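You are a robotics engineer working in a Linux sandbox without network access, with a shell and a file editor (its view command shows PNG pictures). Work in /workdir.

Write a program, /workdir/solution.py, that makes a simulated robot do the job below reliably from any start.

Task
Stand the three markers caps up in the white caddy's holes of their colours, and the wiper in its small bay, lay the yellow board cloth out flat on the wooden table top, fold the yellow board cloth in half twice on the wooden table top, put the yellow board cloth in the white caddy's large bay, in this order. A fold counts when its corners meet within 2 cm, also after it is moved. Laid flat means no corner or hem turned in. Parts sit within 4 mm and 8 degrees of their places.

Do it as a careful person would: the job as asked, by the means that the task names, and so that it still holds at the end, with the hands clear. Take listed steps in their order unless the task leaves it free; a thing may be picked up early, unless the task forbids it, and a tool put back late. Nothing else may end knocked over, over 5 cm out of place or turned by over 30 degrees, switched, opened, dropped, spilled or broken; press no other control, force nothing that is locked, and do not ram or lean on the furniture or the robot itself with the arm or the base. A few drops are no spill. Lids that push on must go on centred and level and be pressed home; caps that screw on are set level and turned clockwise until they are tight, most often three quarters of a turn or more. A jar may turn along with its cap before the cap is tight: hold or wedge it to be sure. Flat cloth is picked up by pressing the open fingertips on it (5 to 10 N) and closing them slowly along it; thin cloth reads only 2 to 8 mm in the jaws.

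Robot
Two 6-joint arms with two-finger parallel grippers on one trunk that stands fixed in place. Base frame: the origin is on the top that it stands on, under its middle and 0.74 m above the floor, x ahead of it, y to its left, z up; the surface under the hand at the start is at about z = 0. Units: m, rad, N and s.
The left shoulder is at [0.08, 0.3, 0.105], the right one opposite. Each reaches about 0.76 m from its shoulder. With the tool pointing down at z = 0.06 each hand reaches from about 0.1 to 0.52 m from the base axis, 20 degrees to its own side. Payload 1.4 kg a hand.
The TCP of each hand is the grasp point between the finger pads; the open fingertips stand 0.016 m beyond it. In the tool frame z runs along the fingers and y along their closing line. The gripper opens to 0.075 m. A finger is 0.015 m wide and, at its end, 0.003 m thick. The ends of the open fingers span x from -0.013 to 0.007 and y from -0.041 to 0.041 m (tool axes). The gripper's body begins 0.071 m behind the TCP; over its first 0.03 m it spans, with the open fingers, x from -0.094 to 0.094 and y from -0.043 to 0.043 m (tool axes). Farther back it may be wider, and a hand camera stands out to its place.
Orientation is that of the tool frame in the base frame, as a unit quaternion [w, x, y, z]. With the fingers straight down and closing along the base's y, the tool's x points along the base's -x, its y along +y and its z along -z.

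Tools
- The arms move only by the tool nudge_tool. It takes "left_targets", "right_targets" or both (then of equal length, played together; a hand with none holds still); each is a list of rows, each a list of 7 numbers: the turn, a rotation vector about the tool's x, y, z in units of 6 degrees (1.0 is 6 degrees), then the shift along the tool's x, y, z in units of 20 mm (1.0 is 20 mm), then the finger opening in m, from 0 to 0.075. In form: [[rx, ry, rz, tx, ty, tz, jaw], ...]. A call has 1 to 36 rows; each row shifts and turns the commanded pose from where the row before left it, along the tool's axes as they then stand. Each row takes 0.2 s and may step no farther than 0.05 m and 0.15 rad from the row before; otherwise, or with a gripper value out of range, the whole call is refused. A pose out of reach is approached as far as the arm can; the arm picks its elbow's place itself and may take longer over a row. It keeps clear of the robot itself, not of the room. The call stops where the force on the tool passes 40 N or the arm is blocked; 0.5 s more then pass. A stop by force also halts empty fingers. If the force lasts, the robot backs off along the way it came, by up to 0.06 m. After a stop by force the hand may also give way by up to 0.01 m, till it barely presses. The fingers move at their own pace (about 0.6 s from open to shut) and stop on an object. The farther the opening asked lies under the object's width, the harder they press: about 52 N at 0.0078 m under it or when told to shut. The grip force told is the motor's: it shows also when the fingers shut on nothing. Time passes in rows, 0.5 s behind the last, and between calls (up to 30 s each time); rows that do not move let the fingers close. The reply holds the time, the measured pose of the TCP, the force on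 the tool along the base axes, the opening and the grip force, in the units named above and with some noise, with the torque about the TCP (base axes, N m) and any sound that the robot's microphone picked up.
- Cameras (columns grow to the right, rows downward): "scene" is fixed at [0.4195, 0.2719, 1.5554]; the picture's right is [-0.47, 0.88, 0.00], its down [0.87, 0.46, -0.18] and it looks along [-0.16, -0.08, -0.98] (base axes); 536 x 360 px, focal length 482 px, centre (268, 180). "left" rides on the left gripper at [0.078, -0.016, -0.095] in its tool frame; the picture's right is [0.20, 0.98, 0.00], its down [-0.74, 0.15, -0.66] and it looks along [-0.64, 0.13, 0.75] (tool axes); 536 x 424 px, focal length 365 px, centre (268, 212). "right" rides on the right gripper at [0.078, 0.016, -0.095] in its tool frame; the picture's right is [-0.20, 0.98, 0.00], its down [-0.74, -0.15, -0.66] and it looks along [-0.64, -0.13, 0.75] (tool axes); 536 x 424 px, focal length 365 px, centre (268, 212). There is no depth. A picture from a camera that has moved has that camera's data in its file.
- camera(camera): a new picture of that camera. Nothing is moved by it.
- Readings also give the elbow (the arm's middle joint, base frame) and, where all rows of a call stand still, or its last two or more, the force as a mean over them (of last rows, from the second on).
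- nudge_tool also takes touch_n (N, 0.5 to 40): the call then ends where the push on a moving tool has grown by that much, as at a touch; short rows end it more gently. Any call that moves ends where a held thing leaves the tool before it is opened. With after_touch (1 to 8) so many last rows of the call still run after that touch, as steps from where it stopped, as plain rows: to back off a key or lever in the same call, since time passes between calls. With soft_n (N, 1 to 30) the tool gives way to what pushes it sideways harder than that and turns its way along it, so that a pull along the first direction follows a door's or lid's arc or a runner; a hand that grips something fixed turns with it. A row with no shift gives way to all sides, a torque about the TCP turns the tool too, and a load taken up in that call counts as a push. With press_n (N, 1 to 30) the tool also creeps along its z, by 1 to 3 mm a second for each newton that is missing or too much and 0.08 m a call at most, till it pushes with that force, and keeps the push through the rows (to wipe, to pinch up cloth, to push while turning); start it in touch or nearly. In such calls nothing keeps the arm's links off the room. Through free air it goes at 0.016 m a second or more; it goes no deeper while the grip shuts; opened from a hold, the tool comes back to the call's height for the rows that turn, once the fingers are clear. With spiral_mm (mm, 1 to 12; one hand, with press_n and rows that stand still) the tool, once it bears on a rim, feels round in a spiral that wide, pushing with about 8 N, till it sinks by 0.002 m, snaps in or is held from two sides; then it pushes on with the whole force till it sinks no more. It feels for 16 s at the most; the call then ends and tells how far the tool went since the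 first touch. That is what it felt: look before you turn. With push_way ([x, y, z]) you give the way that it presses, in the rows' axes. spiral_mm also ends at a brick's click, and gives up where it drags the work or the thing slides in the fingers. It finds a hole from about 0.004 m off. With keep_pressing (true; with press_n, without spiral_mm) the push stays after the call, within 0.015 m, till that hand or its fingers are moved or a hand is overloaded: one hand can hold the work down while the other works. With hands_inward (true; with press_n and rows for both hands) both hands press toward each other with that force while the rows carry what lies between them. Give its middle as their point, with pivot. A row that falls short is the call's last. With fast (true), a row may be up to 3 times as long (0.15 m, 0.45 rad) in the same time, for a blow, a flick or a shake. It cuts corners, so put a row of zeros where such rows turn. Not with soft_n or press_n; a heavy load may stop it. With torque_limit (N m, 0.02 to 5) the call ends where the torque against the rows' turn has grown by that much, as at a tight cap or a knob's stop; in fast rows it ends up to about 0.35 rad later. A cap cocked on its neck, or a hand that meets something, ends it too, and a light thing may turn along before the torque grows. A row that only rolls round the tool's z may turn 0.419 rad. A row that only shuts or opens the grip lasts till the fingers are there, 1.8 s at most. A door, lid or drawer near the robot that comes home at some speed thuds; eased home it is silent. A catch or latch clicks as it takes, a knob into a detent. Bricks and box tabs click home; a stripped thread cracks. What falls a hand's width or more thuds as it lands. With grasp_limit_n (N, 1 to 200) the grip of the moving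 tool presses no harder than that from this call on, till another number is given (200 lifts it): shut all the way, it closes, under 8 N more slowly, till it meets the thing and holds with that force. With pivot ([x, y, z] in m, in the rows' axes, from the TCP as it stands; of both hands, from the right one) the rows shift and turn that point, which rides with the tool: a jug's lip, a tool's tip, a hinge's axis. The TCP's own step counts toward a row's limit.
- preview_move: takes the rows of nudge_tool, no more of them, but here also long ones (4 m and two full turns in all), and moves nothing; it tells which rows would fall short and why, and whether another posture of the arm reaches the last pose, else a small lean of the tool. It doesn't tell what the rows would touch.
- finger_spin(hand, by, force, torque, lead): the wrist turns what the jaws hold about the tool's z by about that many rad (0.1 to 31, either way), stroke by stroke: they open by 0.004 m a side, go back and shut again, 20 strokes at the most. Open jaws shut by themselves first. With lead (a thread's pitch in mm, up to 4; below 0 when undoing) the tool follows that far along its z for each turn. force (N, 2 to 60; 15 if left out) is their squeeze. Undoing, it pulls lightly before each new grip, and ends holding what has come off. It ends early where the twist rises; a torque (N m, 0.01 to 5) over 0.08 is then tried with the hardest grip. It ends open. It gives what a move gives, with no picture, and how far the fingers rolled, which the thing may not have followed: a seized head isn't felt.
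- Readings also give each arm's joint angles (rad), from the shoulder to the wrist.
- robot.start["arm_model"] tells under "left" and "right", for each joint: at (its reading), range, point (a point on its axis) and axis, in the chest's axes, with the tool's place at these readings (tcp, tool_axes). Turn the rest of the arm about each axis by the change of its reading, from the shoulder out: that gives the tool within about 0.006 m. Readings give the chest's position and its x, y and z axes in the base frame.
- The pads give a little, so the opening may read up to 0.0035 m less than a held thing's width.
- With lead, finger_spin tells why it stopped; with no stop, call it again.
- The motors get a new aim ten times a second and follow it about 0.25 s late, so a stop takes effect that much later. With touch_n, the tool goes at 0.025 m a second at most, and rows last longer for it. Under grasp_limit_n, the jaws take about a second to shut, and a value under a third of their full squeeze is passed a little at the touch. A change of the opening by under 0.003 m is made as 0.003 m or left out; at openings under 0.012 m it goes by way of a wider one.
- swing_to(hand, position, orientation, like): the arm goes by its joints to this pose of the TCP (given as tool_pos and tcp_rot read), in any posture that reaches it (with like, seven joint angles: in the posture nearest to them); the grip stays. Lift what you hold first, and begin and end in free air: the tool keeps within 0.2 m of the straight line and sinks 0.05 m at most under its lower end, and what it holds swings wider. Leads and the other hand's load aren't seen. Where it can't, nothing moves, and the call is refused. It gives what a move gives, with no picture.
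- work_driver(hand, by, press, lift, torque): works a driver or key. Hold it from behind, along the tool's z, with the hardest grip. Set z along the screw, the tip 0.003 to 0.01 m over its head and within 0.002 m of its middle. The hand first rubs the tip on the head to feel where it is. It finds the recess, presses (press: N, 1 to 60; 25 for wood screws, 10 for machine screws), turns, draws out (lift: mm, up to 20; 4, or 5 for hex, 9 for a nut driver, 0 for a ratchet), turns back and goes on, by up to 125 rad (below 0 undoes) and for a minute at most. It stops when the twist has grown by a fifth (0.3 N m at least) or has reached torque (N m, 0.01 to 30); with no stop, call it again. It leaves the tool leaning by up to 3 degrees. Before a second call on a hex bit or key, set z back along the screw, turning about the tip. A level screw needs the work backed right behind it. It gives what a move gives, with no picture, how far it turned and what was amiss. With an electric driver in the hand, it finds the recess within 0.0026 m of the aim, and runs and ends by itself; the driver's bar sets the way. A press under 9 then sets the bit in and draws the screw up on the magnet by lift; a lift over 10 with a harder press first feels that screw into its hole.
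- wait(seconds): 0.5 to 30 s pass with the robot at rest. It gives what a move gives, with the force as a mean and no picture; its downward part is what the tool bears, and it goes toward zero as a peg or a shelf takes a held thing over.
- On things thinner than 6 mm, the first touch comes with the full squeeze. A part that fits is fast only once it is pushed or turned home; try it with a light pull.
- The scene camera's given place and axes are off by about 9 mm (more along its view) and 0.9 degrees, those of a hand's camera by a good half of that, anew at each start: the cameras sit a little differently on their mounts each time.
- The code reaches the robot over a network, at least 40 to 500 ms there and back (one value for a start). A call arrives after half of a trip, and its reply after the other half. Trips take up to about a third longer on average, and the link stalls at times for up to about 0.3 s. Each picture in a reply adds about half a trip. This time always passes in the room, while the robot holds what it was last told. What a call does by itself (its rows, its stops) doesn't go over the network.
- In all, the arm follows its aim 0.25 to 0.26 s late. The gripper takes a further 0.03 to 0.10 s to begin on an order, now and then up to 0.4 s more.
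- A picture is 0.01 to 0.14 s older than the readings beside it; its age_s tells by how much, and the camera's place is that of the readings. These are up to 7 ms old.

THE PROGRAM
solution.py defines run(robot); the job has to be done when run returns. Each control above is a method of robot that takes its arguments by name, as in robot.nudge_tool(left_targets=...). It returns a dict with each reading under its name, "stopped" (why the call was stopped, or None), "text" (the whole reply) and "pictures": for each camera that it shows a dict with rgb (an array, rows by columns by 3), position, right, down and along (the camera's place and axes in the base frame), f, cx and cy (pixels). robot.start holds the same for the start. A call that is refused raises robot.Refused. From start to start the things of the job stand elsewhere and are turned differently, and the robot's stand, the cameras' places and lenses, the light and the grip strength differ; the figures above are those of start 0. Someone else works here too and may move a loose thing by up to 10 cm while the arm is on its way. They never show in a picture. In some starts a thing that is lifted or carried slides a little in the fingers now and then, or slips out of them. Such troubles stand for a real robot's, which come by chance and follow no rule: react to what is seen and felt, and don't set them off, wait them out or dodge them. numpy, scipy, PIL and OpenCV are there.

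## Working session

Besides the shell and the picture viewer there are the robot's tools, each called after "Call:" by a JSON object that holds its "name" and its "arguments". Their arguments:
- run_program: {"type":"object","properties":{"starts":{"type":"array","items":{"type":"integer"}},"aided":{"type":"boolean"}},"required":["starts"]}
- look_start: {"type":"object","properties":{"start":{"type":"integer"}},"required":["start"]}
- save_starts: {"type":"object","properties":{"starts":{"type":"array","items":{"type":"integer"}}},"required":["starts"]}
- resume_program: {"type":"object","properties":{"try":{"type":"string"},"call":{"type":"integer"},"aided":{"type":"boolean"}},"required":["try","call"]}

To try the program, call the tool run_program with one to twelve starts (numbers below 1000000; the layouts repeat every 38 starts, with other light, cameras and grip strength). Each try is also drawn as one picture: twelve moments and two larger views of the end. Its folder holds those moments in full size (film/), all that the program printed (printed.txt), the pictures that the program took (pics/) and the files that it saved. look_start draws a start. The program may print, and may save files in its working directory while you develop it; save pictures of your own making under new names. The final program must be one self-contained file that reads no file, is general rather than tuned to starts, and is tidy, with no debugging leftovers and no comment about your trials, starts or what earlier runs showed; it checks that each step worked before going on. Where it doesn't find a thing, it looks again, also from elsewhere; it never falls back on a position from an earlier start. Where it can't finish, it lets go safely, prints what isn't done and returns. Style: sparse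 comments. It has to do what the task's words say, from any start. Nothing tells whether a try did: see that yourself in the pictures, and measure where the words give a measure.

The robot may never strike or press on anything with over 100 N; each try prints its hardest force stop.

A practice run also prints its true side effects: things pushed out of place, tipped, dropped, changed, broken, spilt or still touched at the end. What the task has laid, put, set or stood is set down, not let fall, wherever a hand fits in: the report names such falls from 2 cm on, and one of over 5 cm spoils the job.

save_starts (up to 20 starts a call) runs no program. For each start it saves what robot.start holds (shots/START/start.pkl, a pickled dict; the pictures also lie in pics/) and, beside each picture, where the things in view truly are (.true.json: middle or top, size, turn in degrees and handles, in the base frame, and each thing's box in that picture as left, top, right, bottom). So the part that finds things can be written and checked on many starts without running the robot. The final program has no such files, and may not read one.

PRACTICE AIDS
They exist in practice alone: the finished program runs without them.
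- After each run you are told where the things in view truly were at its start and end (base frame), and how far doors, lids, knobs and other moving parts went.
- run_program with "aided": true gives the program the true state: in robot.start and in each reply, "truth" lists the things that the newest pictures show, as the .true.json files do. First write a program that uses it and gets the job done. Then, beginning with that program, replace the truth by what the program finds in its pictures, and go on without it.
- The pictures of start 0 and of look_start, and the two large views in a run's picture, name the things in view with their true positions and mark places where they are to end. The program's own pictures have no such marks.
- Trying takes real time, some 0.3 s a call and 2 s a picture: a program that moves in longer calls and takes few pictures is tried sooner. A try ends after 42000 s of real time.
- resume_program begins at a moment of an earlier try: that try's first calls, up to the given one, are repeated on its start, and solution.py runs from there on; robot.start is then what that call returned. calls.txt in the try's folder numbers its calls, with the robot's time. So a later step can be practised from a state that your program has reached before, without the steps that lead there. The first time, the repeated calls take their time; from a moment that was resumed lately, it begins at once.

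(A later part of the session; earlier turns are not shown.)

```bash
cd /workdir; cat dev/src/a_base.py dev/src/b_motion.py
```

```text
"""Tidies markers, a wiper and a board cloth into a caddy with a two-armed robot."""
from itertools import chain, product

import cv2
import numpy as np
from scipy import ndimage
from scipy.optimize import least_squares
from scipy.spatial.transform import Rotation

UP = np.array([0.0, 0.0, 1.0])
DOWN = np.diag([-1.0, 1.0, -1.0])
JOINTS = [0, 1, 3, 4, 5, 6]
JAW_OPEN = 0.075
TIP = 0.016
rad = np.radians


class Failed(Exception):
    """A step could not be done."""


def rot(vector):
    return cv2.Rodrigues(np.array(vector, float))[0]


def rotvec(matrix):
    return Rotation.from_matrix(matrix).as_rotvec()


def nearest_rotation(matrix):
    u, _, v = np.linalg.svd(matrix)
    return u @ v


def unit(vector):
    return np.asarray(vector, float) / (np.linalg.norm(vector) + 1e-12)


def distance(a, b):
    return float(np.linalg.norm(np.subtract(a, b)))


def wrap(angle, period=2 * np.pi):
    return (angle + period / 2) % period - period / 2


def bearing(vector):
    return float(np.arctan2(vector[1], vector[0]))


def heading(angle):
    return np.array([np.cos(angle), np.sin(angle), 0.0])


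def at_height(point, z):
    return np.array([point[0], point[1], z], float)


def frame(position, axes):
    pose = np.eye(4)
    pose[:3, :3], pose[:3, 3] = axes, position
    return pose


def flat_frame(x, y, yaw, z=0.0):
    return frame([x, y, z], rot(yaw * UP))


def twist(vector):
    return frame(vector[3:6], rot(vector[:3]))


def inverse(pose):
    return frame(-pose[:3, :3].T @ pose[:3, 3], pose[:3, :3].T)


def apply(pose, points):
    return np.asarray(points, float) @ pose[:3, :3].T + pose[:3, 3]


def shifted(pose, shift):
    return frame(pose[:3, 3] + shift, pose[:3, :3])


def blend(a, b, share):
    turn = rotvec(a[:3, :3].T @ b[:3, :3])
    return frame(a[:3, 3] + share * (b[:3, 3] - a[:3, 3]), a[:3, :3] @ rot(share * turn))


def pointing(position, yaw, lean=0.0):
    """Tool pose with the fingers down, leaning forward along yaw; the jaws close across yaw."""
    return frame(position, rot(yaw * UP) @ rot([0, -lean, 0]) @ DOWN)


class Camera:
    def __init__(self, pose, picture):
        self.pose, self.f = pose, picture["f"]
        self.centre = np.array([picture["cx"], picture["cy"]]) - 0.5
        self.position = pose[:3, 3]

    def project(self, points):
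        local = (np.asarray(points, float) - self.position) @ self.pose[:3, :3]
        return local[..., :2] / np.maximum(local[..., 2:], 1e-3) * self.f + self.centre

    def on_plane(self, pixels, z):
        flat = (np.asarray(pixels, float) - self.centre) / self.f
        rays = np.concatenate([flat, np.ones_like(flat[..., :1])], -1) @ self.pose[:3, :3].T
        return self.position + rays * (z - self.position[2]) / np.minimum(rays[..., 2:], -1e-3)


def given_pose(picture):
    axes = np.array([picture["right"], picture["down"], picture["along"]]).T
    return frame(picture["position"], nearest_rotation(axes))


class Arm:
    """Kinematics of one arm. Its joint offsets and camera mount are calibrated while it works."""

    def __init__(self, side, start):
        model, chest = start["arm_model"][side], np.array(start["chest position"])
        self.side = side
        self.at = np.array(model["at"])[JOINTS]
        self.limits = np.array(model["range"])[JOINTS]
        self.points = np.array(model["point"])[JOINTS] + chest
        self.axes = np.array([unit(a) for a in np.array(model["axis"])[JOINTS]])
        self.home = frame(model["tcp"] + chest, nearest_rotation(np.array(model["tool_axes"]).T))
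        self.base = at_height(self.points[0], 0.0)
        self.offsets = np.zeros(6)
        self.jaw = start[side + "_width"]
        self.load = np.zeros((0, 3))
        self.read(start)
        self.given_mount = inverse(self.read_pose) @ given_pose(start["pictures"][side])
        self.mount = self.given_mount

    def read(self, reply):
        w, x, y, z = reply[self.side + "_tcp_rot"]
        self.read_pose = frame(reply[self.side + "_tool_pos"], Rotation.from_quat([x, y, z, w]).as_matrix())
        self.joints = np.array(reply[self.side + "_joint angles"])[JOINTS]
        self.width = reply[self.side + "_width"]
        self.force = np.array(reply.get(self.side + "_mean force", reply[self.side + "_wrist_force"]))

    def links(self, joints):
        pose, points, axes = np.eye(4), [], []
        for point, axis, angle in zip(self.points, self.axes, joints - self.at):
            points.append(apply(pose, point))
            axes.append(pose[:3, :3] @ axis)
            turn = rot(axis * angle)
            pose = pose @ frame(point - turn @ point, turn)
        return pose @ self.home, np.array(points), np.array(axes)

    def forward(self, joints):
        return self.links(joints)[0]

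    def correction(self, joints, offsets=None):
        offsets = self.offsets if offsets is None else offsets
        return self.forward(joints + offsets) @ inverse(self.forward(joints))

    @property
    def pose(self):
        return self.correction(self.joints) @ self.read_pose

    @property
    def position(self):
        return self.pose[:3, 3]

    def solve(self, goal, seed=None, margin=0.02):
        """Joint readings that put the true tool at the goal, or None."""
        if seed is None:
            toward = bearing(goal[:3, 3] - self.base) * self.axes[0, 2]
            seed = [toward, 0.5, 1.4, 1.2, 1.57, 0.0]
        joints = np.array(seed, float)
        for _ in range(40):
            pose, points, axes = self.links(joints + self.offsets)
            error = np.r_[goal[:3, 3] - pose[:3, 3], 0.3 * rotvec(goal[:3, :3] @ pose[:3, :3].T)]
            if np.linalg.norm(error) < 1e-4:
                return joints
            jacobian = np.c_[np.cross(axes, pose[:3, 3] - points), 0.3 * axes].T
            step = np.linalg.solve(jacobian.T @ jacobian + 2e-5 * np.eye(6), jacobian.T @ error)
            step *= min(1.0, 0.5 / np.abs(step).max())
            joints = np.clip(joints + step, self.limits[:, 0] + margin, self.limits[:, 1] - margin)
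        return None

    def within_reach(self, goal, seed=None, margin=0.05):
        """The goal, leaning away from the arm's base (or back) by as little as it takes to reach it."""
        across = np.cross(unit(at_height(goal[:3, 3], 0.0) - self.base), UP)
        for lean in rad([0, 4, 8, 12, 16, 20, -8, 25, 30, -16, 36, 42, 50, 60, 70]):
            pose = frame(goal[:3, 3], rot(across * lean) @ goal[:3, :3])
            if self.solve(pose, seed, margin) is not None:
                return pose
        raise Failed(f"the {self.side} hand cannot reach {np.round(goal[:3, 3], 2)}")

    def trace(self, poses, joints):
        """Joint readings along straight lines through the poses."""
        route, count = [], 4 if len(poses) < 5 else 1
        for a, b in zip(poses, poses[1:]):
            for k in range(count):
                joints = self.solve(blend(a, b, (k + 1) / count), joints, margin=-0.03)
                if joints is None:
                    raise Failed(f"the {self.side} hand cannot reach {np.round(b[:3, 3], 2)}")
                route.append(joints)
        return route


CLUTTER_TOP = 0.095
HAND_POINTS = np.array([(x, y * side, z) for side in (-1, 1) for x, y, z in (
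    (0, 0.04, TIP), (-0.094, 0.043, -0.071), (0.1, 0.043, -0.071), (0.11, 0.03, -0.11), (-0.04, 0.04, -0.18))])


class Body:
    """Moves the arms through true poses and keeps their readings."""

    def __init__(self, robot):
        self.robot = robot
        self.left, self.right = Arm("left", robot.start), Arm("right", robot.start)
        self.reply = robot.start
        self.posts = []

    def call(self, tool, **arguments):
        reply = getattr(self.robot, tool)(**arguments)
        if "clock" in reply:
            self.reply = reply
            self.left.read(reply)
            self.right.read(reply)
        return reply

    def play(self, paths, openings=None, **options):
        """Runs paths of read poses, one row a pose. Returns why it stopped early, or None."""
        rows = {}
        for arm, path in paths.items():
            steps = [inverse(a) @ b for a, b in zip([arm.read_pose] + path, path)]
            jaws = [arm.jaw] * len(path) if openings is None else arm.jaw * np.array(openings)
            arm.jaw = jaws[-1]
            rows[arm.side + "_targets"] = [[*map(float, rotvec(s[:3, :3]) / rad(6)), *map(float, s[:3, 3] / 0.02), float(jaw)]
                                           for s, jaw in zip(steps, jaws)]
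        for first in range(0, len(next(iter(rows.values()))), 36):
            stopped = self.call("nudge_tool", **{k: v[first:first + 36] for k, v in rows.items()}, **options)["stopped"]
            if stopped:
                return stopped
        return None

    def follow(self, routes, speed, spin=0.66, **options):
        """Runs equally long lists of joint readings together, in rows that start and end softly."""
        curves = {arm: [arm.read_pose] + [arm.forward(joints) for joints in route] for arm, route in routes.items()}
        cost = np.max([[max(distance(a[:3, 3], b[:3, 3]) / speed, np.linalg.norm(rotvec(a[:3, :3].T @ b[:3, :3])) / spin, 1e-6)
                        for a, b in zip(curve, curve[1:])] for curve in curves.values()], 0)
        times = np.r_[0, np.cumsum(cost)]
        count = int(np.ceil(times[-1] / 0.2))
        weights = np.ones(count + 1 if count > 1 else 1)
        weights[[0, -1]] = 0.5
        marks = np.interp(np.cumsum(weights) / weights.sum() * times[-1], times, np.arange(len(times)))
        indices = np.minimum(marks.astype(int), len(cost) - 1)
        return self.play({arm: [blend(curve[i], curve[i + 1], m - i) for i, m in zip(indices, marks)]
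                          for arm, curve in curves.items()}, **options)

    def glide(self, routes, speed=0.15, **options):
        """Straight lines through the true poses of each arm's route."""
        return self.follow({arm: arm.trace([arm.pose] + route, arm.joints) for arm, route in routes.items()}, speed, **options)

    def go(self, arm, *route, speed=0.15, **options):
        return self.glide({arm: list(route)}, speed, **options)

    def miss(self, arm, goal):
        """How far, seen from above, the load or else the TCP is from where the goal would have it."""
        points = arm.load if len(arm.load) else np.zeros((1, 3))
        return np.linalg.norm((apply(arm.pose, points) - apply(goal, points))[:, :2], axis=1).max()

    def settle(self, arm, goal, tolerance=0.001, tries=4):
        """Friction holds each joint back, but by the same amount whenever it comes from the same side."""
        route = arm.trace([arm.pose, goal, shifted(goal, -0.01 * UP)], arm.joints)
        joints, side = route[3], np.sign(route[-1] - route[3])
        if np.abs(joints - arm.joints).max() > 0.06:
            self.follow({arm: route[:3] + [joints - 0.02 * side]}, 0.1)
        for _ in range(tries):
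            self.play({arm: [arm.forward(joints - back * side) for back in (0.018, 0.018, 0.011, 0.005, 0)]})
            if self.miss(arm, goal) < tolerance and abs(arm.position[2] - goal[2, 3]) < 0.003:
                break

    def grip(self, jaws, rows=1, **options):
        for arm, jaw in jaws.items():
            arm.jaw = jaw
        return self.play({arm: [arm.read_pose] * rows for arm in jaws}, **options)

    def headroom(self, arm, joints):
        """How far the hand and its load are above whatever may stand on the table."""
        points = apply(arm.forward(joints + arm.offsets), np.r_[HAND_POINTS, arm.load])
        tops = np.full(len(points), CLUTTER_TOP)
        for post in self.posts:
            tops = np.maximum(tops, post[2] + np.minimum(0.02, 0.18 - 4 * np.linalg.norm(points[:, :2] - post[:2], axis=1)))
        return float((points[:, 2] - tops).min())

    def rise(self, arm, joints):
        """Joint readings on the way straight up from these ones until the hand is clear."""
        route, start = [joints], arm.forward(joints + arm.offsets)
        for height in np.arange(0.015, 0.2, 0.015):
            if self.headroom(arm, route[-1]) > 0:
                break
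            pose = arm.within_reach(shifted(start, UP * height), route[-1], margin=0.0)
            route.append(arm.solve(pose, route[-1], margin=0.0))
        return route

    def passage(self, arm, goal):
        """Joint readings that lead up, over everything and down to the goal's joint readings."""
        up, down = self.rise(arm, arm.joints), self.rise(arm, goal)[::-1]
        shares = np.linspace(0, 1, 17)[1:-1, None]
        for hump in np.arange(0, 0.8, 0.05):
            over = up[-1] + shares * (down[0] - up[-1]) - hump * np.sin(np.pi * shares) * np.eye(6)[1]
            if min(self.headroom(arm, joints) for joints in over) > -0.003:
                break
        return up[1:] + list(over) + down

    def travel(self, goals, speed=0.22):
        """Takes each arm to a pose or to joint readings, from free air to free air."""
        routes = {}
        for arm, goal in goals.items():
            joints = goal if np.ndim(goal) == 1 else arm.solve(goal)
            if joints is None:
                raise Failed(f"the {arm.side} hand cannot reach {np.round(goal[:3, 3], 2)}")
            routes[arm] = self.passage(arm, joints)
        longest = max(map(len, routes.values()))
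        stopped = self.follow({arm: route + route[-1:] * (longest - len(route)) for arm, route in routes.items()}, speed)
        if stopped:
            raise Failed(f"an arm was stopped on its way: {stopped}")
```

```bash
cd /workdir; cat dev/src/c_vision.py dev/src/d_things.py
```

```text
WOOD = np.array([0.17, 0.0, -0.31])
COLOURS = ("red", "green", "blue")
FINGERTIP = np.array([0.0055, 0.0016, 0.0165])
FINGER_FACES = (
    [(0.006, 0, 0.017), (0.006, 0.0035, 0.017), (0.006, 0.0075, -0.01), (0.005, 0.026, -0.047), (0.008, 0.027, -0.085),
     (0.008, 0, -0.085)],
    [(0.006, 0, 0.017), (-0.006, 0, 0.015), (-0.0215, 0, -0.002), (-0.043, 0, -0.038), (-0.045, 0, -0.07),
     (0.008, 0, -0.085)])


def sample(image, pixels, outside=0.0):
    flat = np.ascontiguousarray(pixels, np.float32).reshape(-1, pixels.shape[-2], 2)
    values = cv2.remap(image, flat, None, cv2.INTER_LINEAR, borderValue=(outside,) * 4)
    return values.reshape(pixels.shape[:-1] + image.shape[2:])


def finger_points(points, width, sign):
    return (np.array(points, float) + [0, width / 2, 0]) * [1, sign, 1]


class View:
    """A picture, the pose that it was taken from, and its colours relative to white."""

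    def __init__(self, picture, arm=None, cast=None):
        self.picture, self.arm = picture, arm
        self.grey = cv2.GaussianBlur(picture["rgb"].astype(np.float32), (0, 0), 0.6)
        self.log = np.log(self.grey + 4) - np.float32(0 if cast is None else cast)
        self.clear = np.ones(self.grey.shape[:2], np.float32)
        self.measured = given_pose(picture) if arm is None else None
        if arm is not None:
            self.joints, self.width = arm.joints, arm.width
            self.read_pose = given_pose(picture) @ inverse(arm.given_mount)
            self.mask_fingers()

    def mask_fingers(self):
        fingers = np.zeros(self.clear.shape, np.uint8)
        for sign in (-1, 1):
            for face in FINGER_FACES:
                outline = self.tool_camera.project(finger_points(face, self.width, sign))
                cv2.fillPoly(fingers, [np.round(outline).astype(np.int32)], 1)
        fingers[int(self.tool_camera.project([0.022, 0.0, -0.071])[1]):] = 1
        self.clear = np.float32(1 - cv2.dilate(fingers, np.ones((7, 7), np.uint8)))

    @property
    def tool_camera(self):
        return Camera(self.arm.mount, self.picture)

    @property
    def camera(self):
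        if self.measured is not None:
            return Camera(self.measured, self.picture)
        return Camera(self.arm.correction(self.joints) @ self.read_pose @ self.arm.mount, self.picture)

    def likeness(self, colour):
        """From 0 to 1 for each pixel; 0.5 is the colour's border."""
        a, b = self.log[..., 0] - self.log[..., 1], self.log[..., 2] - self.log[..., 1]
        margin = {
            "red": lambda: np.minimum(a + 0.7 * b, a - b) - 0.3,
            "green": lambda: -a - np.maximum(b, 0) * 1.5 - 0.22,
            "blue": lambda: b - np.maximum(a, 0) - 0.25,
            "orange": lambda: np.minimum(a - 0.37, -b - 0.25),
            "yellow": lambda: -b - 1.2 * np.maximum(np.abs(a - 0.14) - 0.08, 0) - 0.55,
            "wood": lambda: 0.17 - np.hypot(a - WOOD[0], b - WOOD[2]),
            "white": lambda: 0.16 - np.hypot(a, b),
        }[colour]()
        return np.float32(np.clip(0.5 + 2.5 * margin, 0, 1))

    def blobs(self, colour, z, smallest, largest):
        """Outlines, on the plane at height z, of the patches of a colour with an area in this range."""
        mask = np.uint8(self.likeness(colour) * self.clear > 0.5)
        mask = cv2.morphologyEx(mask, cv2.MORPH_CLOSE, np.ones((3, 3), np.uint8))
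        camera, found = self.camera, []
        for contour in cv2.findContours(mask, cv2.RETR_EXTERNAL, cv2.CHAIN_APPROX_NONE)[0]:
            if len(contour) >= 6:
                blob = Blob(contour[:, 0], camera, z)
                blob.cut = bool(sample(self.clear, blob.pixels[:, None] + [[2, 0], [-2, 0], [0, 2], [0, -2]]).min() < 0.5)
                if smallest < blob.area < largest:
                    found.append(blob)
        return found


def find_fingertip(brightness, expected):
    """The pixel of the dark finger's tip near the expected one, or None."""
    x, y = np.round(expected).astype(int)
    if y < 50 or not 50 < x < brightness.shape[1] - 50:
        return None
    window = cv2.resize(brightness[y - 50:y + 70, x - 50:x + 50], None, fx=4, fy=4)
    dark, light = np.percentile(window, 3), np.median(window[:60])
    labels = ndimage.label(window < 0.6 * dark + 0.4 * light)[0]
    if light < 1.6 * dark or not labels[-1].any():
        return None
    rows, columns = np.nonzero(labels == np.bincount(labels[-1])[1:].argmax() + 1)
    top = columns[rows < rows.min() + 12]
    if rows.min() < 8 or np.ptp(top) > 56 or np.ptp(columns[rows < rows.min() + 60]) > 110:
        return None
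    return np.array([(top.mean() + 0.5) / 4 + x - 50.5, rows.min() / 4 + y - 50.5])


class Blob:
    def __init__(self, pixels, camera, z):
        self.pixels, self.cut = pixels, False
        self.outline = camera.on_plane(pixels, z)
        moments = cv2.moments(np.float32(self.outline[:, :2] * 1000))
        total = max(moments["m00"], 1e-6)
        self.area = total * 1e-6
        self.centre = np.array([moments["m10"] / total / 1000, moments["m01"] / total / 1000, z])
        self.axis = 0.5 * np.arctan2(2 * moments["mu11"], moments["mu20"] - moments["mu02"])


class Plan:
    """A grid on the table, for top views."""

    def __init__(self, x_range, y_range, step):
        self.step, self.origin = step, np.array([x_range[0], y_range[0]])
        self.x, self.y = np.meshgrid(np.arange(*x_range, step), np.arange(*y_range, step))

    def draw(self, view, image, z=0.0, outside=0.0):
        return sample(image, view.camera.project(np.stack([self.x, self.y, np.full_like(self.x, z)], -1)), outside)

    def to_table(self, cells):
        return np.asarray(cells, float) * self.step + self.origin

    def to_cells(self, points):
        return (np.asarray(points, float)[..., :2] - self.origin) / self.step


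def colour_cast(views):
    """What light and camera add to the log colours, taken from the table's wood."""
    plan = Plan((0.1, 0.45), (-0.1, 0.55), 0.005)
    logs = np.concatenate([plan.draw(v, np.log(v.grey + 4))[plan.draw(v, v.clear) > 0.99] for v in views])
    chroma = logs - logs[:, 1:2]
    typical = np.median(chroma, 0)
    for _ in range(5):
        typical = np.median(chroma[np.linalg.norm(chroma - typical, axis=1) < 0.15], 0)
    return typical - WOOD


def match_edges(view, image, camera, points, tangents, reach):
    """For each model point in sight, the strongest edge within reach pixels along its normal."""
    pixels = camera.project(points)
    along = camera.project(points + 1e-3 * tangents) - pixels
    along /= np.linalg.norm(along, axis=1, keepdims=True) + 1e-9
    normals = along[:, ::-1] * [-1, 1]
    steps = np.arange(-reach - 1, reach + 1.01, 0.5)
    lines = pixels[:, None] + normals[:, None] * steps[None, :, None]
    profiles = sum(sample(image, lines + k * along[:, None]) for k in (-2, 0, 2)).reshape(*lines.shape[:2], -1) / 3
    slope = np.linalg.norm(profiles[:, 2:] - profiles[:, :-2], axis=2)
    left, middle, right = slope[:, :-2], slope[:, 1:-1], slope[:, 2:]
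    steps = steps[2:-2]
    usable = sample(view.clear, lines) > 0.99
    score = middle * np.exp(-0.5 * (steps / reach) ** 2) * (middle >= left) * (middle > right)
    score *= usable[:, :-4] & usable[:, 4:]
    best = np.arange(len(points)), score.argmax(1)
    offset = steps[best[1]] + 0.25 * (left - right)[best] / np.minimum((left - 2 * middle + right)[best], -1e-6)
    in_sight = usable[:, len(steps) // 2 + 2]
    good = in_sight & (score[best] > 0.035)
    return good, pixels + normals * offset[:, None], normals, int(in_sight.sum())


class Fit:
    """A thing's pose fitted to edges in pictures. spread is how far its six freedoms (turns, then shifts,
    in the axes of pivot) may be from the guess; model(eye) gives the edges that are seen from eye."""

    def __init__(self, sights, model, guess, spread, stages, pivot=None):
        pivot = guess if pivot is None else pivot
        spread, rest = np.array(spread, float), inverse(pivot) @ guess
        state = np.zeros(6)
        self.pose, self.share, self.count, self.covariance = guess, 0.0, 0, np.diag(spread ** 2)
        for colour, reach in stages:
            matches, total = [], 0
            for view, camera in sights:
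                points, tangents = model(apply(inverse(self.pose), camera.position))
                image = view.log if colour is None else view.likeness(colour)
                good, pixels, normals, seen = match_edges(view, image, camera, apply(self.pose, points),
                                                          tangents @ self.pose[:3, :3].T, reach)
                matches.append((camera, points[good], pixels[good], normals[good]))
                total += seen
            if sum(len(m[1]) for m in matches) < 10:
                self.share, self.count = 0.0, 0
                return

            def misses(x):
                pose = pivot @ twist(x * spread) @ rest
                return np.concatenate([((c.project(apply(pose, p)) - u) * n).sum(1) for c, p, u, n in matches])

            scale = reach / 4
            for _ in range(5):
                miss = misses(state)
                weight = 1 / (1 + (miss / scale) ** 2) / (2 * scale) ** 2
                jacobian = np.array([misses(state + 1e-3 * e) - miss for e in np.eye(6)]).T / 1e-3
                normal = jacobian.T * weight @ jacobian + np.eye(6)
                state = state - np.linalg.solve(normal, jacobian.T * weight @ miss + state)
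            self.pose = pivot @ twist(state * spread) @ rest
            self.count = int((np.abs(misses(state)) < 0.9).sum())
            self.share = self.count / max(total, 1)
            self.covariance = np.linalg.inv(normal) * np.outer(spread, spread)


def segments(pairs, spacing):
    points, tangents = [], []
    for a, b in np.array(pairs, float):
        count = max(2, int(distance(a, b) / spacing))
        points.append(a + (b - a) * (np.arange(count)[:, None] + 1) / (count + 1))
        tangents.append(np.tile(unit(b - a), (count, 1)))
    return np.concatenate(points), np.concatenate(tangents)


def arc(centre, radius, first, second, angles):
    cos, sin = np.cos(angles)[:, None], np.sin(angles)[:, None]
    return centre + radius * (cos * first + sin * second), cos * second - sin * first


def joined(parts):
    return tuple(np.concatenate(column) for column in zip(*parts))


# The caddy's frame: origin under its middle, x from the holes toward the large bay.
CADDY_HALF = np.array([0.1535, 0.097])
RIM_TOP, DECK_TOP, BLOCK_TOP, BAY_FLOOR = 0.0275, 0.0154, 0.05, 0.005
LARGE_BAY = np.array([0.0567, 0.0, BAY_FLOOR])
SMALL_BAY = np.array([-0.0737, 0.0, BAY_FLOOR])
HOLES = np.array([[-0.1314, y, BLOCK_TOP] for y in (-0.06, 0.0, 0.06)])
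RING_RADII = (0.0178, 0.0114)
CADDY_SOLIDS = np.array([
    [(-0.0402, -0.097, 0), (0.1535, -0.0932, RIM_TOP)], [(-0.0402, 0.0932, 0), (0.1535, 0.097, RIM_TOP)],
    [(-0.0402, -0.097, 0), (-0.0364, 0.097, RIM_TOP)], [(0.1497, -0.097, 0), (0.1535, 0.097, RIM_TOP)],
    [(-0.1535, -0.097, 0), (-0.1093, 0.097, BLOCK_TOP)], [(-0.1034, -0.097, 0), (-0.0963, 0.097, DECK_TOP)],
    [(-0.1034, -0.097, 0), (-0.0402, -0.0576, DECK_TOP)], [(-0.1034, 0.0576, 0), (-0.0402, 0.097, DECK_TOP)]])

# A marker's frame: origin at its foot, x toward its cap.
MARKER_LENGTH, MARKER_RADIUS, TOP_RADIUS = 0.134, 0.0092, 0.0066
BAND_FROM, BAND_TO, CAP_FROM, TAPER_FROM = 0.0315, 0.05, 0.088, 0.122
CAP_MIDDLE, BAND_MIDDLE = (CAP_FROM + MARKER_LENGTH) / 2, (BAND_FROM + BAND_TO) / 2

# The wiper's frame: origin under its middle, x along it.
WIPER_HALF = np.array([0.056, 0.021])
WIPER_TOP, FELT_TOP, WIPER_ROUNDING = 0.0286, 0.0046, 0.003

FREE = [0.08] * 3 + [0.03] * 3
ON_TABLE = [0.002, 0.002, 0.2, 0.02, 0.02, 0.001]


def rectangle(x0, x1, y, z):
    corners = [(x0, -y, z), (x1, -y, z), (x1, y, z), (x0, y, z)]
    return list(zip(corners, corners[1:] + corners[:1]))


def ring_edges(eye=None):
    angles = np.arange(20) * np.pi / 10
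    return joined(arc(hole, radius, *np.eye(3)[:2], angles) for hole in HOLES for radius in RING_RADII)


def caddy_edges(eye):
    lines = (rectangle(-0.0402, 0.1535, 0.097, RIM_TOP) + rectangle(-0.0364, 0.1497, 0.0932, RIM_TOP)
             + rectangle(-0.1535, -0.1093, 0.097, BLOCK_TOP) + rectangle(-0.0963, -0.0511, 0.0576, DECK_TOP)
             + [rectangle(-0.1034, -0.0402, 0.097, DECK_TOP)[k] for k in (0, 2, 3)])
    points, tangents = joined([segments(lines, 0.008), ring_edges()])
    crossings = (CADDY_SOLIDS[None] + [[3e-4], [-3e-4]] - points[:, None, None]) / (eye - points + 1e-9)[:, None, None]
    enter, leave = crossings.min(2).max(2), crossings.max(2).min(2)
    seen = ~((enter < leave) & (leave > 0) & (enter < 1)).any(1)
    return points[seen], tangents[seen]


def marker_axes(eye):
    facing = unit(eye * [0, 1, 1])
    return np.array([1.0, 0, 0]), facing, np.cross([1.0, 0, 0], facing)


def marker_edges(eye):
    axis, facing, side = marker_axes(eye)
    grazing = np.arccos(min(MARKER_RADIUS / np.linalg.norm(eye[1:]), 1.0))
    lines = []
    for sign in (-1, 1):
        out = MARKER_RADIUS * (np.cos(grazing) * facing + sign * np.sin(grazing) * side)
        lines.append((axis * 0.006 + out, axis * TAPER_FROM + out))
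    near = np.linspace(-0.75, 0.75, 15) * grazing
    circles = [arc(axis * s, MARKER_RADIUS, facing, side, near) for s in (BAND_FROM, BAND_TO, CAP_FROM)]
    circles.append(arc(axis * 0.001, MARKER_RADIUS - 0.0007, facing, side, near))
    top = np.linspace(-1.2, 1.2, 15) + (np.pi if eye[0] > MARKER_LENGTH else 0)
    return joined([segments(lines, 0.005), *circles, arc(axis * MARKER_LENGTH, TOP_RADIUS, facing, side, top)])


def marker_paint(eye):
    """Points on and beside a marker, +1 where it is coloured and -1 where it is not."""
    axis, facing, side = marker_axes(eye)
    along = np.arange(0.004, MARKER_LENGTH, 0.004)
    painted = np.where(((along > BAND_FROM) & (along < BAND_TO)) | (along > CAP_FROM), 1.0, -1.0)
    parts = [(np.outer(along, axis) + MARKER_RADIUS * (np.cos(a) * facing + np.sin(a) * side), painted) for a in (-0.7, 0, 0.7)]
    cap = np.outer(along[along > CAP_FROM], axis)
    parts += [(cap + sign * side * (MARKER_RADIUS + 0.002), -np.ones(len(cap))) for sign in (-1, 1)]
    beyond = np.pi if eye[0] > MARKER_LENGTH else 0
    for radius, gap, label in ((TOP_RADIUS - 0.002, -0.001, 1), (TOP_RADIUS + 0.002, 0.001, -1)):
        points = arc(axis * (MARKER_LENGTH + gap), radius, facing, side, np.linspace(-1, 1, 9) + beyond)[0]
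        parts.append((points, np.full(9, label)))
    return joined(parts)


def wiper_edges(eye):
    """The outline of the wiper's orange shell, a box with rounded edges."""
    middle = np.array([0, 0, (WIPER_TOP + FELT_TOP) / 2])
    half = np.r_[WIPER_HALF, (WIPER_TOP - FELT_TOP) / 2] - WIPER_ROUNDING
    lines = []
    for k, axis in enumerate(np.eye(3)):
        for first in np.eye(3)[(k + 1) % 3] * [[1], [-1]]:
            for second in np.eye(3)[(k + 2) % 3] * [[1], [-1]]:
                centre = middle + (first + second) * half
                if ((eye - centre) @ first > WIPER_ROUNDING) != ((eye - centre) @ second > WIPER_ROUNDING):
                    out = unit(np.cross(axis, eye - centre))
                    out *= WIPER_ROUNDING * np.sign(out @ (first + second))
                    lines.append((centre + out - axis * half, centre + out + axis * half))
    return segments(lines, 0.003)


def find_rings(view, colour):
    """The middles of the patches of a colour that have a hole and lie on white."""
    white, likeness, found = view.likeness("white"), view.likeness(colour), []
    for blob in view.blobs(colour, BLOCK_TOP, 1e-4, 6e-3):
        middle = view.camera.project(blob.centre)
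        spokes = blob.pixels - middle
        around = middle + 1.1 * spokes + 1.5 * spokes / (np.linalg.norm(spokes, axis=1, keepdims=True) + 1e-9)
        hollow = sample(likeness, middle + 0.85 * spokes).mean() - sample(likeness, middle + 0.2 * spokes).mean()
        if not blob.cut and hollow > 0.1 and np.mean(sample(white, around) > 0.4) > 0.25:
            found.append(blob.centre)
    return found


def rough_caddy(view):
    """The caddy's pose and the colours of its holes from its row of three rings, or None."""
    row, least = None, 0.03
    for trio in product(*([(colour, ring) for ring in find_rings(view, colour)] for colour in COLOURS)):
        for k in range(3):
            a, b, c = trio[k - 1][1], trio[k][1], trio[k - 2][1]
            misfit = 2 * distance((a + c) / 2, b) + 0.7 * abs(distance(a, c) - 0.12)
            if misfit < least:
                row, least = [trio[k - 1], trio[k], trio[k - 2]], misfit
    if row is None:
        return None
    white, options = view.likeness("white") * view.clear, []
    for rings in (row, row[::-1]):
        yaw = bearing(rings[2][1] - rings[0][1]) - np.pi / 2
        pose = flat_frame(*(rings[1][1] - HOLES[1, 0] * heading(yaw))[:2], yaw)
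        inside = [(x, y, 0.01) for x in np.linspace(-0.09, 0.12, 12) for y in np.linspace(-0.07, 0.07, 8)]
        options.append((sample(white, view.camera.project(apply(pose, inside))).mean(), pose, [r[0] for r in rings]))
    return max(options, key=lambda option: option[0])[1:]


def caddy_at_rings(view, guess, colours):
    """The guess, moved onto those of its rings that are in sight."""
    pairs = []
    for colour, hole in zip(colours, apply(guess, HOLES)):
        rings = sorted(find_rings(view, colour), key=lambda ring: distance(ring, hole))
        if rings and distance(rings[0], hole) < 0.13:
            pairs.append((hole, rings[0]))
    if not pairs:
        return guess
    holes, rings = np.transpose(pairs, (1, 0, 2))
    turn = bearing(rings[-1] - rings[0]) - bearing(holes[-1] - holes[0])
    return frame(at_height(rings.mean(0), 0), rot(turn * UP)) @ shifted(guess, -at_height(holes.mean(0), 0))


def fit_caddy(view, guess, search=False):
    """The caddy as this view sees it. With search, the guess is only good at the rings."""
    sights = [(view, view.camera)]
    if not search:
        return Fit(sights, caddy_edges, guess, FREE, [(None, r) for r in (8, 5, 3, 2)], view.camera.pose)
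    pivot = guess @ frame(HOLES[1], np.eye(3))
    rings = Fit(sights, ring_edges, guess, FREE, [(None, r) for r in (8, 6, 4, 3, 2)], pivot).pose
    pivot = rings @ frame(HOLES[1], np.eye(3))
    starts = [pivot @ twist([0, tilt, 0, 0, 0, 0]) @ inverse(pivot) @ rings for tilt in rad([0, -1.5, 1.5, -3, 3])]
    return max((fit_caddy(view, start) for start in starts), key=lambda fit: fit.count)


def rough_marker(view, colour, caddy=None):
    """A lying marker's pose from its cap and its band, or None."""
    blobs = [b for b in view.blobs(colour, MARKER_RADIUS, 8e-5, 3e-3) if caddy is None or not on_holes(caddy, b.centre)]
    white, camera = view.likeness("white"), view.camera
    best, least = None, 0.02
    for cap in blobs:
        for band in blobs:
            misfit = abs(distance(cap.centre, band.centre) - (CAP_MIDDLE - BAND_MIDDLE))
            if cap.area > 1.25 * band.area and cap.area > 3e-4 and not cap.cut and misfit < least:
                between = band.centre + np.outer([0.3, 0.4, 0.5], cap.centre - band.centre)
                if sample(white, camera.project(between)).mean() > 0.4:
                    best, least = (cap, band), misfit
    if best is None:
        return None
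    yaw = bearing(best[0].centre - best[1].centre)
    foot = (best[0].centre + best[1].centre - heading(yaw) * (CAP_MIDDLE + BAND_MIDDLE)) / 2
    return flat_frame(foot[0], foot[1], yaw, MARKER_RADIUS)


def on_holes(caddy, point):
    x, y, _ = apply(inverse(caddy), point)
    return abs(x - HOLES[0, 0]) < 0.035 and abs(y) < 0.11


def fit_marker(sights, colour, guess, spread):
    stages = [(colour, 8), (colour, 5), (None, 4), (None, 2), (None, 2)]
    return Fit(sights, marker_edges, guess, spread, stages, guess @ frame([0.09, 0, 0], np.eye(3)))


def held_marker(view, colour, guess):
    """The fit, in the tool's frame, of the marker between the jaws; it may have slid or turned there."""
    camera = view.tool_camera

    def fit(pose):
        return Fit([(view, camera)], marker_edges, pose, [1e-4, 0.04, 0.01, 0.004, 0.002, 0.003],
                   [(None, r) for r in (6, 4, 2, 2)], pose @ frame([0.1, 0, 0], np.eye(3)))

    fits = [fit(guess)]
    if fits[0].share < 0.8:
        likeness = (view.likeness(colour) - 0.4) * view.clear
        points, labels = marker_paint(apply(inverse(guess), camera.position))
        shifts = np.array([(x, 0, z) for x in np.arange(-0.024, 0.025, 0.002) for z in np.arange(-0.008, 0.009, 0.002)])
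        for angle in rad(np.arange(-30, 31, 3)):
            turned = twist([0, angle, 0, 0, 0, 0]) @ guess
            scores = sample(likeness, camera.project(apply(turned, points) + shifts[:, None])) @ labels
            fits.append(fit(shifted(turned, shifts[scores.argmax()])))
    return max(fits, key=lambda fit: fit.share * min(fit.count, 35))


def rough_wiper(view):
    blobs = [b for b in view.blobs("orange", 0.022, 2e-3, 0.014) if not b.cut or b.area > 4.5e-3]
    if not blobs:
        return None
    blob = max(blobs, key=lambda b: b.area)
    return flat_frame(*blob.centre[:2], blob.axis)


def fit_wiper(sights, guess, spread, reach=16):
    stages = [("orange", r) for r in (reach, 10, 6, 3)] + [(None, 2), (None, 2)]
    return Fit(sights, wiper_edges, guess, spread, stages)
```

```bash
cd /workdir; cat dev/src/e_calibration.py dev/src/f_bench.py dev/src/g_parts.py
```

```text
def unpack(pose):
    return np.r_[rotvec(pose[:3, :3]), pose[:3, 3]]


class Calibration:
    """Fits the arms' joint offsets and camera mounts, and the caddy's pose, to views of it and of the open fingers."""

    ARM_SPREAD = [0.03] * 6 + [0.009] * 3 + [0.005] * 3
    SPREAD = np.array(2 * ARM_SPREAD + [0.002, 0.002, 0.3, 0.1, 0.1, 0.002])
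    NOISE = np.diag(np.r_[[rad(0.15)] * 3, [0.001] * 3] ** 2)

    def __init__(self, arms, caddy):
        self.arms, self.guess, self.caddy = arms, caddy, caddy
        self.state = np.zeros(len(self.SPREAD))
        self.sightings, self.rings, self.tips = [], [], {}
        self.backdrops = {arm: [] for arm in arms}

    def add_edges(self, view, search=False):
        fit = fit_caddy(view, self.caddy, search)
        if fit.share > 0.62:
            whiten = np.linalg.cholesky(np.linalg.inv(fit.covariance + self.NOISE)).T
            self.sightings.append((view, inverse(view.camera.pose) @ fit.pose, whiten))

    def add_rings(self, view, colours):
        for colour, hole in zip(colours, HOLES):
            expected = view.camera.project(apply(self.caddy, hole))
            pixels = sorted(map(view.camera.project, find_rings(view, colour)), key=lambda pixel: distance(pixel, expected))
            if pixels and distance(pixels[0], expected) < 130:
                self.rings.append((view, hole, pixels[0]))

    def add_fingers(self, view):
        """Only the fingers stay dark in all pictures."""
        self.backdrops[view.arm].append(view.grey.max(2))
        brightness = np.float32(np.percentile(self.backdrops[view.arm], 80, axis=0))
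        for sign in (-1, 1):
            point = finger_points(FINGERTIP, view.width, sign)
            pixel = find_fingertip(brightness, Camera(view.arm.given_mount, view.picture).project(point))
            if pixel is not None:
                self.tips[view.arm, sign] = view, point, pixel

    def split(self, state):
        values = state * self.SPREAD
        arms = {arm: (part[:6], arm.given_mount @ twist(part[6:])) for arm, part in zip(self.arms, values[:24].reshape(2, 12))}
        return arms, self.guess @ twist(values[24:])

    def misses(self, state):
        arms, caddy = self.split(state)
        eyes = {view: inverse(caddy) @ view.arm.correction(view.joints, arms[view.arm][0]) @ view.read_pose @ arms[view.arm][1]
                for view in {entry[0] for entry in self.sightings + self.rings}}
        edges = [whiten @ unpack(seen @ eyes[view]) for view, seen, whiten in self.sightings]
        rings = [(Camera(eyes[view], view.picture).project(hole) - pixel) / 2 for view, hole, pixel in self.rings]
        tips = [Camera(arms[view.arm][1], view.picture).project(point) - pixel for view, point, pixel in self.tips.values()]
        return np.concatenate([*edges, *rings, *tips, state])

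    def solve(self):
        """Updates the arms and returns each view's misfit, in units of its noise."""
        result = least_squares(self.misses, self.state, loss="soft_l1", f_scale=2.0, ftol=1e-3, max_nfev=20)
        self.state = result.x
        arms, self.caddy = self.split(self.state)
        for arm in self.arms:
            arm.offsets, arm.mount = arms[arm]
        return np.sqrt(np.mean(result.fun[:6 * len(self.sightings)].reshape(-1, 6) ** 2, 1))


# Joint readings from which each hand's camera sees the caddy; the first joint counts from the caddy's bearing.
CADDY_POSTURES = {
    "left": [[0.73, -0.28, 2.33, 0.67, 2.73, -1.47], [0.47, 0.12, 1.74, 1.36, 2.15, -0.2], [-0.19, 0.3, 1.36, 1.33, 1.48, -1.36],
             [-0.17, 0.5, 1.17, 1.39, 1.71, 0.68], [-0.88, 0.28, 1.67, 1.16, 0.63, 0.23], [-0.83, -0.28, 1.95, 0.83, 1.03, 1.76]],
    "right": [[-0.06, 0.61, 0.97, 0.6, 2.06, -1.83], [-0.27, 0.55, 1.16, 0.51, 1.42, -1.84], [-0.25, 0.5, 1.45, -0.07, 1.54, -1.91],
              [-0.34, 0.85, 1.15, -0.04, 0.47, 1.53]]}
PARK = {"left": rad(45), "right": rad(5)}


class Bench:
    """Finds the things on the table."""

    def __init__(self, robot):
        self.body = Body(robot)
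        self.left, self.right = self.body.left, self.body.right
        self.casts, self.views = {}, []
        self.caddy, self.hole_colours = None, None

    def look(self, arm=None):
        name = "scene" if arm is None else arm.side
        picture = self.body.call("camera", camera=name)["pictures"][name]
        if name not in self.casts:
            self.casts[name] = colour_cast([View(picture, arm)])
        view = View(picture, arm, self.casts[name])
        self.views = [view] + self.views[:9]
        return view

    def look_over(self, arm, point, yaw=None):
        out = at_height(point, 0) - arm.base
        yaw = bearing(out) if yaw is None else yaw
        self.body.travel({arm: arm.within_reach(pointing(at_height(point, 0.125) - 0.04 * heading(yaw), yaw))})
        return self.look(arm)

    def sweep(self, arm, near=None):
        """Views of all the table that the arm reaches, from the fixed camera and from the hand."""
        side = np.sign(arm.base[1])
        places = [arm.base + reach * heading(side * rad(angle))
                  for reach, angles in ((0.34, (-50, -15, 20, 55, 85)), (0.2, (70, 10, -50))) for angle in angles]
        if near is not None:
            places.sort(key=lambda place: distance(place, near))
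        for place in places:
            yield self.look_over(arm, place)
            yield self.look()

    def search(self, name, spot, near=None):
        """What spot finds in the newest views or, failing that, in new ones."""
        for view in chain(list(self.views), self.sweep(self.left, near)):
            found = spot(view)
            if found is not None:
                return found
        raise Failed(f"the {name} was not found")

    def park(self, *arms):
        for arm in arms:
            arm.jaw = JAW_OPEN
        self.body.travel({arm: pointing(arm.base + 0.2 * heading(PARK[arm.side]) + 0.14 * UP, PARK[arm.side], 0.2) for arm in arms})

    def survey(self):
        """Finds the caddy and calibrates both arms on it."""
        for _ in range(3):
            self.park(self.right)
            self.views = []
            first = self.look_over(self.left, self.left.base + 0.3 * heading(rad(-35)))
            self.look()
            rough, self.hole_colours = self.search("caddy", rough_caddy)
            calibration = Calibration([self.left, self.right], rough)
            views = self.circle_caddy(calibration, first)
            views += self.circle_caddy(calibration, self.look_over(self.right, self.right.base + 0.42 * heading(rad(65))))
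            self.park(self.right)
            calibration.solve()
            calibration.sightings, calibration.rings = [], []
            for view in views:
                calibration.add_edges(view)
            if np.sum(calibration.solve() < 2.5) >= len(views) - 1:
                self.caddy = calibration.caddy
                return
        raise Failed("the caddy could not be measured")

    def circle_caddy(self, calibration, first):
        arm, views = first.arm, []
        calibration.add_fingers(first)
        calibration.solve()
        for posture in CADDY_POSTURES[arm.side]:
            self.body.travel({arm: posture + np.eye(6)[0] * bearing(calibration.caddy[:3, 3] - arm.base) * arm.axes[0, 2]})
            views.append(self.look(arm))
            calibration.add_fingers(views[-1])
            calibration.add_rings(views[-1], self.hole_colours)
            calibration.solve()
            calibration.add_edges(views[-1], search=len(views) < 3)
        return views

    def caddy_in(self, view, share=0.7):
        """The caddy's pose as this view sees it, or None."""
        fit = fit_caddy(view, self.caddy)
        if fit.share < share:
            fit = fit_caddy(view, caddy_at_rings(view, self.caddy, self.hole_colours), search=True)
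        if fit.share < share or fit.count < 60:
            return None
        if distance(fit.pose[:3, 3], self.caddy[:3, 3]) > 0.008:
            self.caddy = flat_frame(*fit.pose[:2, 3], bearing(fit.pose[:3, 0]))
        return fit.pose


MARKER_GRIP, MARKER_LEAN, WIPER_LEAN = 0.097, rad(20), rad(14)
SIDEWAYS = np.array([-0.7, 0.5, 1.5, 1.0, 0.4, 1.3])


def marker_grasp(marker, height=0.0):
    return pointing(at_height(apply(marker, [MARKER_GRIP, 0, 0]), 0.0185 + height), bearing(-marker[:3, 0]), MARKER_LEAN)


def upright(foot, held, yaw):
    """The tool pose, pointing along yaw, that stands the held marker on this spot."""
    axes = pointing(foot, yaw + np.pi, MARKER_LEAN - np.pi / 2)[:3, :3]
    tilt = np.cross(axes @ held[:3, 0], UP)
    axes = rot(unit(tilt) * np.arcsin(np.linalg.norm(tilt))) @ axes
    return frame(foot - axes @ held[:3, 3], axes)


def wiper_grasp(wiper, height=0.0):
    return pointing(at_height(apply(wiper, [-0.01, 0, 0]), 0.03 + height), bearing(wiper[:3, 0]), WIPER_LEAN)


class Parts:
    """Puts the markers and the wiper into the caddy with the left hand."""

    def __init__(self, bench):
        self.bench, self.body, self.arm = bench, bench.body, bench.left

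    def lower(self, goal, force=6):
        """Goes to the goal unless something is in the way; tells how far above it the tool stopped."""
        self.body.go(self.arm, goal, speed=0.04, touch_n=force)
        return self.arm.position[2] - goal[2, 3]

    def release(self, jaw):
        self.body.grip({self.arm: jaw})
        self.arm.load = np.zeros((0, 3))

    def pick_marker(self, colour):
        """Returns the marker's pose in the hand, or None."""
        bench, arm = self.bench, self.arm
        marker = bench.search(f"{colour} marker", lambda view: rough_marker(view, colour, bench.caddy))
        arm.jaw = JAW_OPEN
        view = bench.look_over(arm, apply(marker, [MARKER_LENGTH / 2, 0, 0]))
        marker = rough_marker(view, colour, bench.caddy)
        if marker is None:
            return None
        marker = fit_marker([(view, view.camera)], colour, marker, ON_TABLE).pose
        arm.jaw = 0.036
        self.body.go(arm, marker_grasp(marker, 0.07), marker_grasp(marker, 0.028))
        view = bench.look(arm)
        fit = fit_marker([(view, view.camera)], colour, marker, [0.002, 0.02, 0.1, 0.01, 0.01, 0.002])
        if fit.share < 0.6:
            return None
        marker = fit.pose
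        self.body.settle(arm, marker_grasp(marker, 0.02), 0.002, 2)
        if self.lower(marker_grasp(marker)) > 0.005:
            return None
        self.body.grip({arm: 0.0})
        if abs(arm.width - 0.018) > 0.004:
            self.release(0.036)
            return None
        held = inverse(arm.pose) @ marker
        axis = unit(held[:3, 0] * [1, 0, 1])
        arm.load = held[None, :3, 3]
        return frame(held[:3, 3] * [1, 0, 1], np.c_[axis, [0, 1, 0], np.cross(axis, [0, 1, 0])])

    def hole_approach(self, hole, held):
        """The way to point, and the joint readings over the hole, that leave the wrist the most room."""
        arm, options = self.arm, []
        square = bearing(self.bench.caddy[:3, 0])
        seed = SIDEWAYS + np.eye(6)[0] * bearing(hole - arm.base) * arm.axes[0, 2]
        for turn in rad(np.arange(-24, 49, 4)):
            ends = [arm.solve(upright(at_height(hole, z), held, square + turn), seed) for z in (0.11, 0.0, BLOCK_TOP + 0.025)]
            if all(joints is not None for joints in ends):
                room = min(np.minimum(ends - arm.limits[:, 0], arm.limits[:, 1] - ends).min(), 0.4)
                options.append((room - 0.4 * abs(turn), square + turn, ends[-1]))
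        if not options:
            raise Failed("a hole is out of reach")
        return max(options, key=lambda option: option[0])[1:]

    def insert_marker(self, colour, held):
        bench, arm = self.bench, self.arm
        hole = HOLES[bench.hole_colours.index(colour)]
        yaw, joints = self.hole_approach(apply(bench.caddy, hole), held)
        self.body.travel({arm: joints})
        for _ in range(8):
            view = bench.look(arm)
            fit, caddy = held_marker(view, colour, held), bench.caddy_in(view)
            if arm.width < 0.012 or caddy is None:
                return False
            held, mouth = fit.pose, apply(caddy, hole)
            arm.load = held[None, :3, 3]
            goal = upright(mouth + UP * 0.007, held, yaw)
            if self.body.miss(arm, goal) > 0.0017 or abs(arm.position[2] - goal[2, 3]) > 0.005:
                self.body.settle(arm, goal)
            elif self.lower(shifted(goal, -UP * (BLOCK_TOP + 0.005)), 5) > 0.012:
                self.body.go(arm, shifted(goal, UP * 0.008), speed=0.06)
            else:
                self.release(0.046)
                self.body.posts.append(at_height(mouth, MARKER_LENGTH + BAY_FLOOR))
                self.body.go(arm, shifted(arm.pose, UP * 0.07))
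                return True
        return False

    def stand_marker(self, colour):
        for _ in range(5):
            held = self.pick_marker(colour)
            if held is not None and self.insert_marker(colour, held):
                return
            self.bench.views = self.bench.views[:1]
        raise Failed(f"the {colour} marker could not be stood in its hole")

    def pick_wiper(self):
        bench, arm = self.bench, self.arm
        wiper = bench.search("wiper", rough_wiper)
        arm.jaw = JAW_OPEN
        out = bearing(wiper[:3, 3] - arm.base)
        view = bench.look_over(arm, wiper[:3, 3], out + wrap(bearing(wiper[:3, 0]) - out, np.pi))
        wiper = rough_wiper(view)
        if wiper is None:
            return None
        wiper = fit_wiper([(view, view.camera)], wiper, ON_TABLE).pose
        wiper = flat_frame(*wiper[:2, 3], out + wrap(bearing(wiper[:3, 0]) - out, np.pi))
        arm.jaw = 0.057
        self.body.go(arm, wiper_grasp(wiper, 0.03))
        view = bench.look(arm)
        fit = fit_wiper([(view, view.camera)], wiper, ON_TABLE, 12)
        if fit.share < 0.6:
            return None
        wiper = fit.pose
        self.body.settle(arm, wiper_grasp(wiper, 0.022), 0.002, 2)
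        if self.lower(wiper_grasp(wiper)) > 0.005:
            return None
        self.body.grip({arm: 0.0})
        if abs(arm.width - 0.04) > 0.005:
            self.release(0.057)
            return None
        held = inverse(arm.pose) @ wiper
        arm.load = apply(held, [[-WIPER_HALF[0], 0, 0], [WIPER_HALF[0], 0, 0]])
        return frame(held[:3, 3] * [1, 0, 1], pointing(UP, 0, WIPER_LEAN)[:3, :3].T)

    def seat_wiper(self, held):
        bench, arm = self.bench, self.arm
        out = bearing(apply(bench.caddy, SMALL_BAY) - arm.base) - bearing(bench.caddy[:3, 0])
        seat = flat_frame(*SMALL_BAY[:2], np.sign(wrap(out)) * np.pi / 2, BAY_FLOOR)

        def over(caddy, height, aside=0.0):
            return caddy @ shifted(seat, [aside, 0, height]) @ inverse(held)

        self.body.travel({arm: arm.within_reach(over(bench.caddy, 0.045, 0.05))})
        self.body.go(arm, over(bench.caddy, 0.032, 0.006), speed=0.1)
        for _ in range(8):
            view = bench.look(arm)
            fit = fit_wiper([(view, view.tool_camera)], held, [0.01, 0.08, 0.01, 0.008, 0.002, 0.004], 12)
            caddy = bench.caddy_in(view, 0.5)
            if arm.width < 0.03 or caddy is None:
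                return False
            held = fit.pose
            goal = over(caddy, 0.017)
            if self.body.miss(arm, goal) > 0.0013 or abs(arm.position[2] - goal[2, 3]) > 0.005:
                self.body.settle(arm, goal)
            elif self.lower(over(caddy, -0.003)) > 0.008:
                self.body.go(arm, shifted(goal, UP * 0.008), speed=0.06)
            else:
                self.release(arm.width + 0.009)
                self.body.go(arm, shifted(arm.pose, UP * 0.03), arm.within_reach(shifted(arm.pose, UP * 0.04 + 0.05 * caddy[:3, 0])))
                return True
        return False

    def stow_wiper(self):
        for _ in range(5):
            held = self.pick_wiper()
            if held is not None and self.seat_wiper(held):
                return
            self.bench.views = self.bench.views[:1]
        raise Failed("the wiper could not be put in its bay")
```

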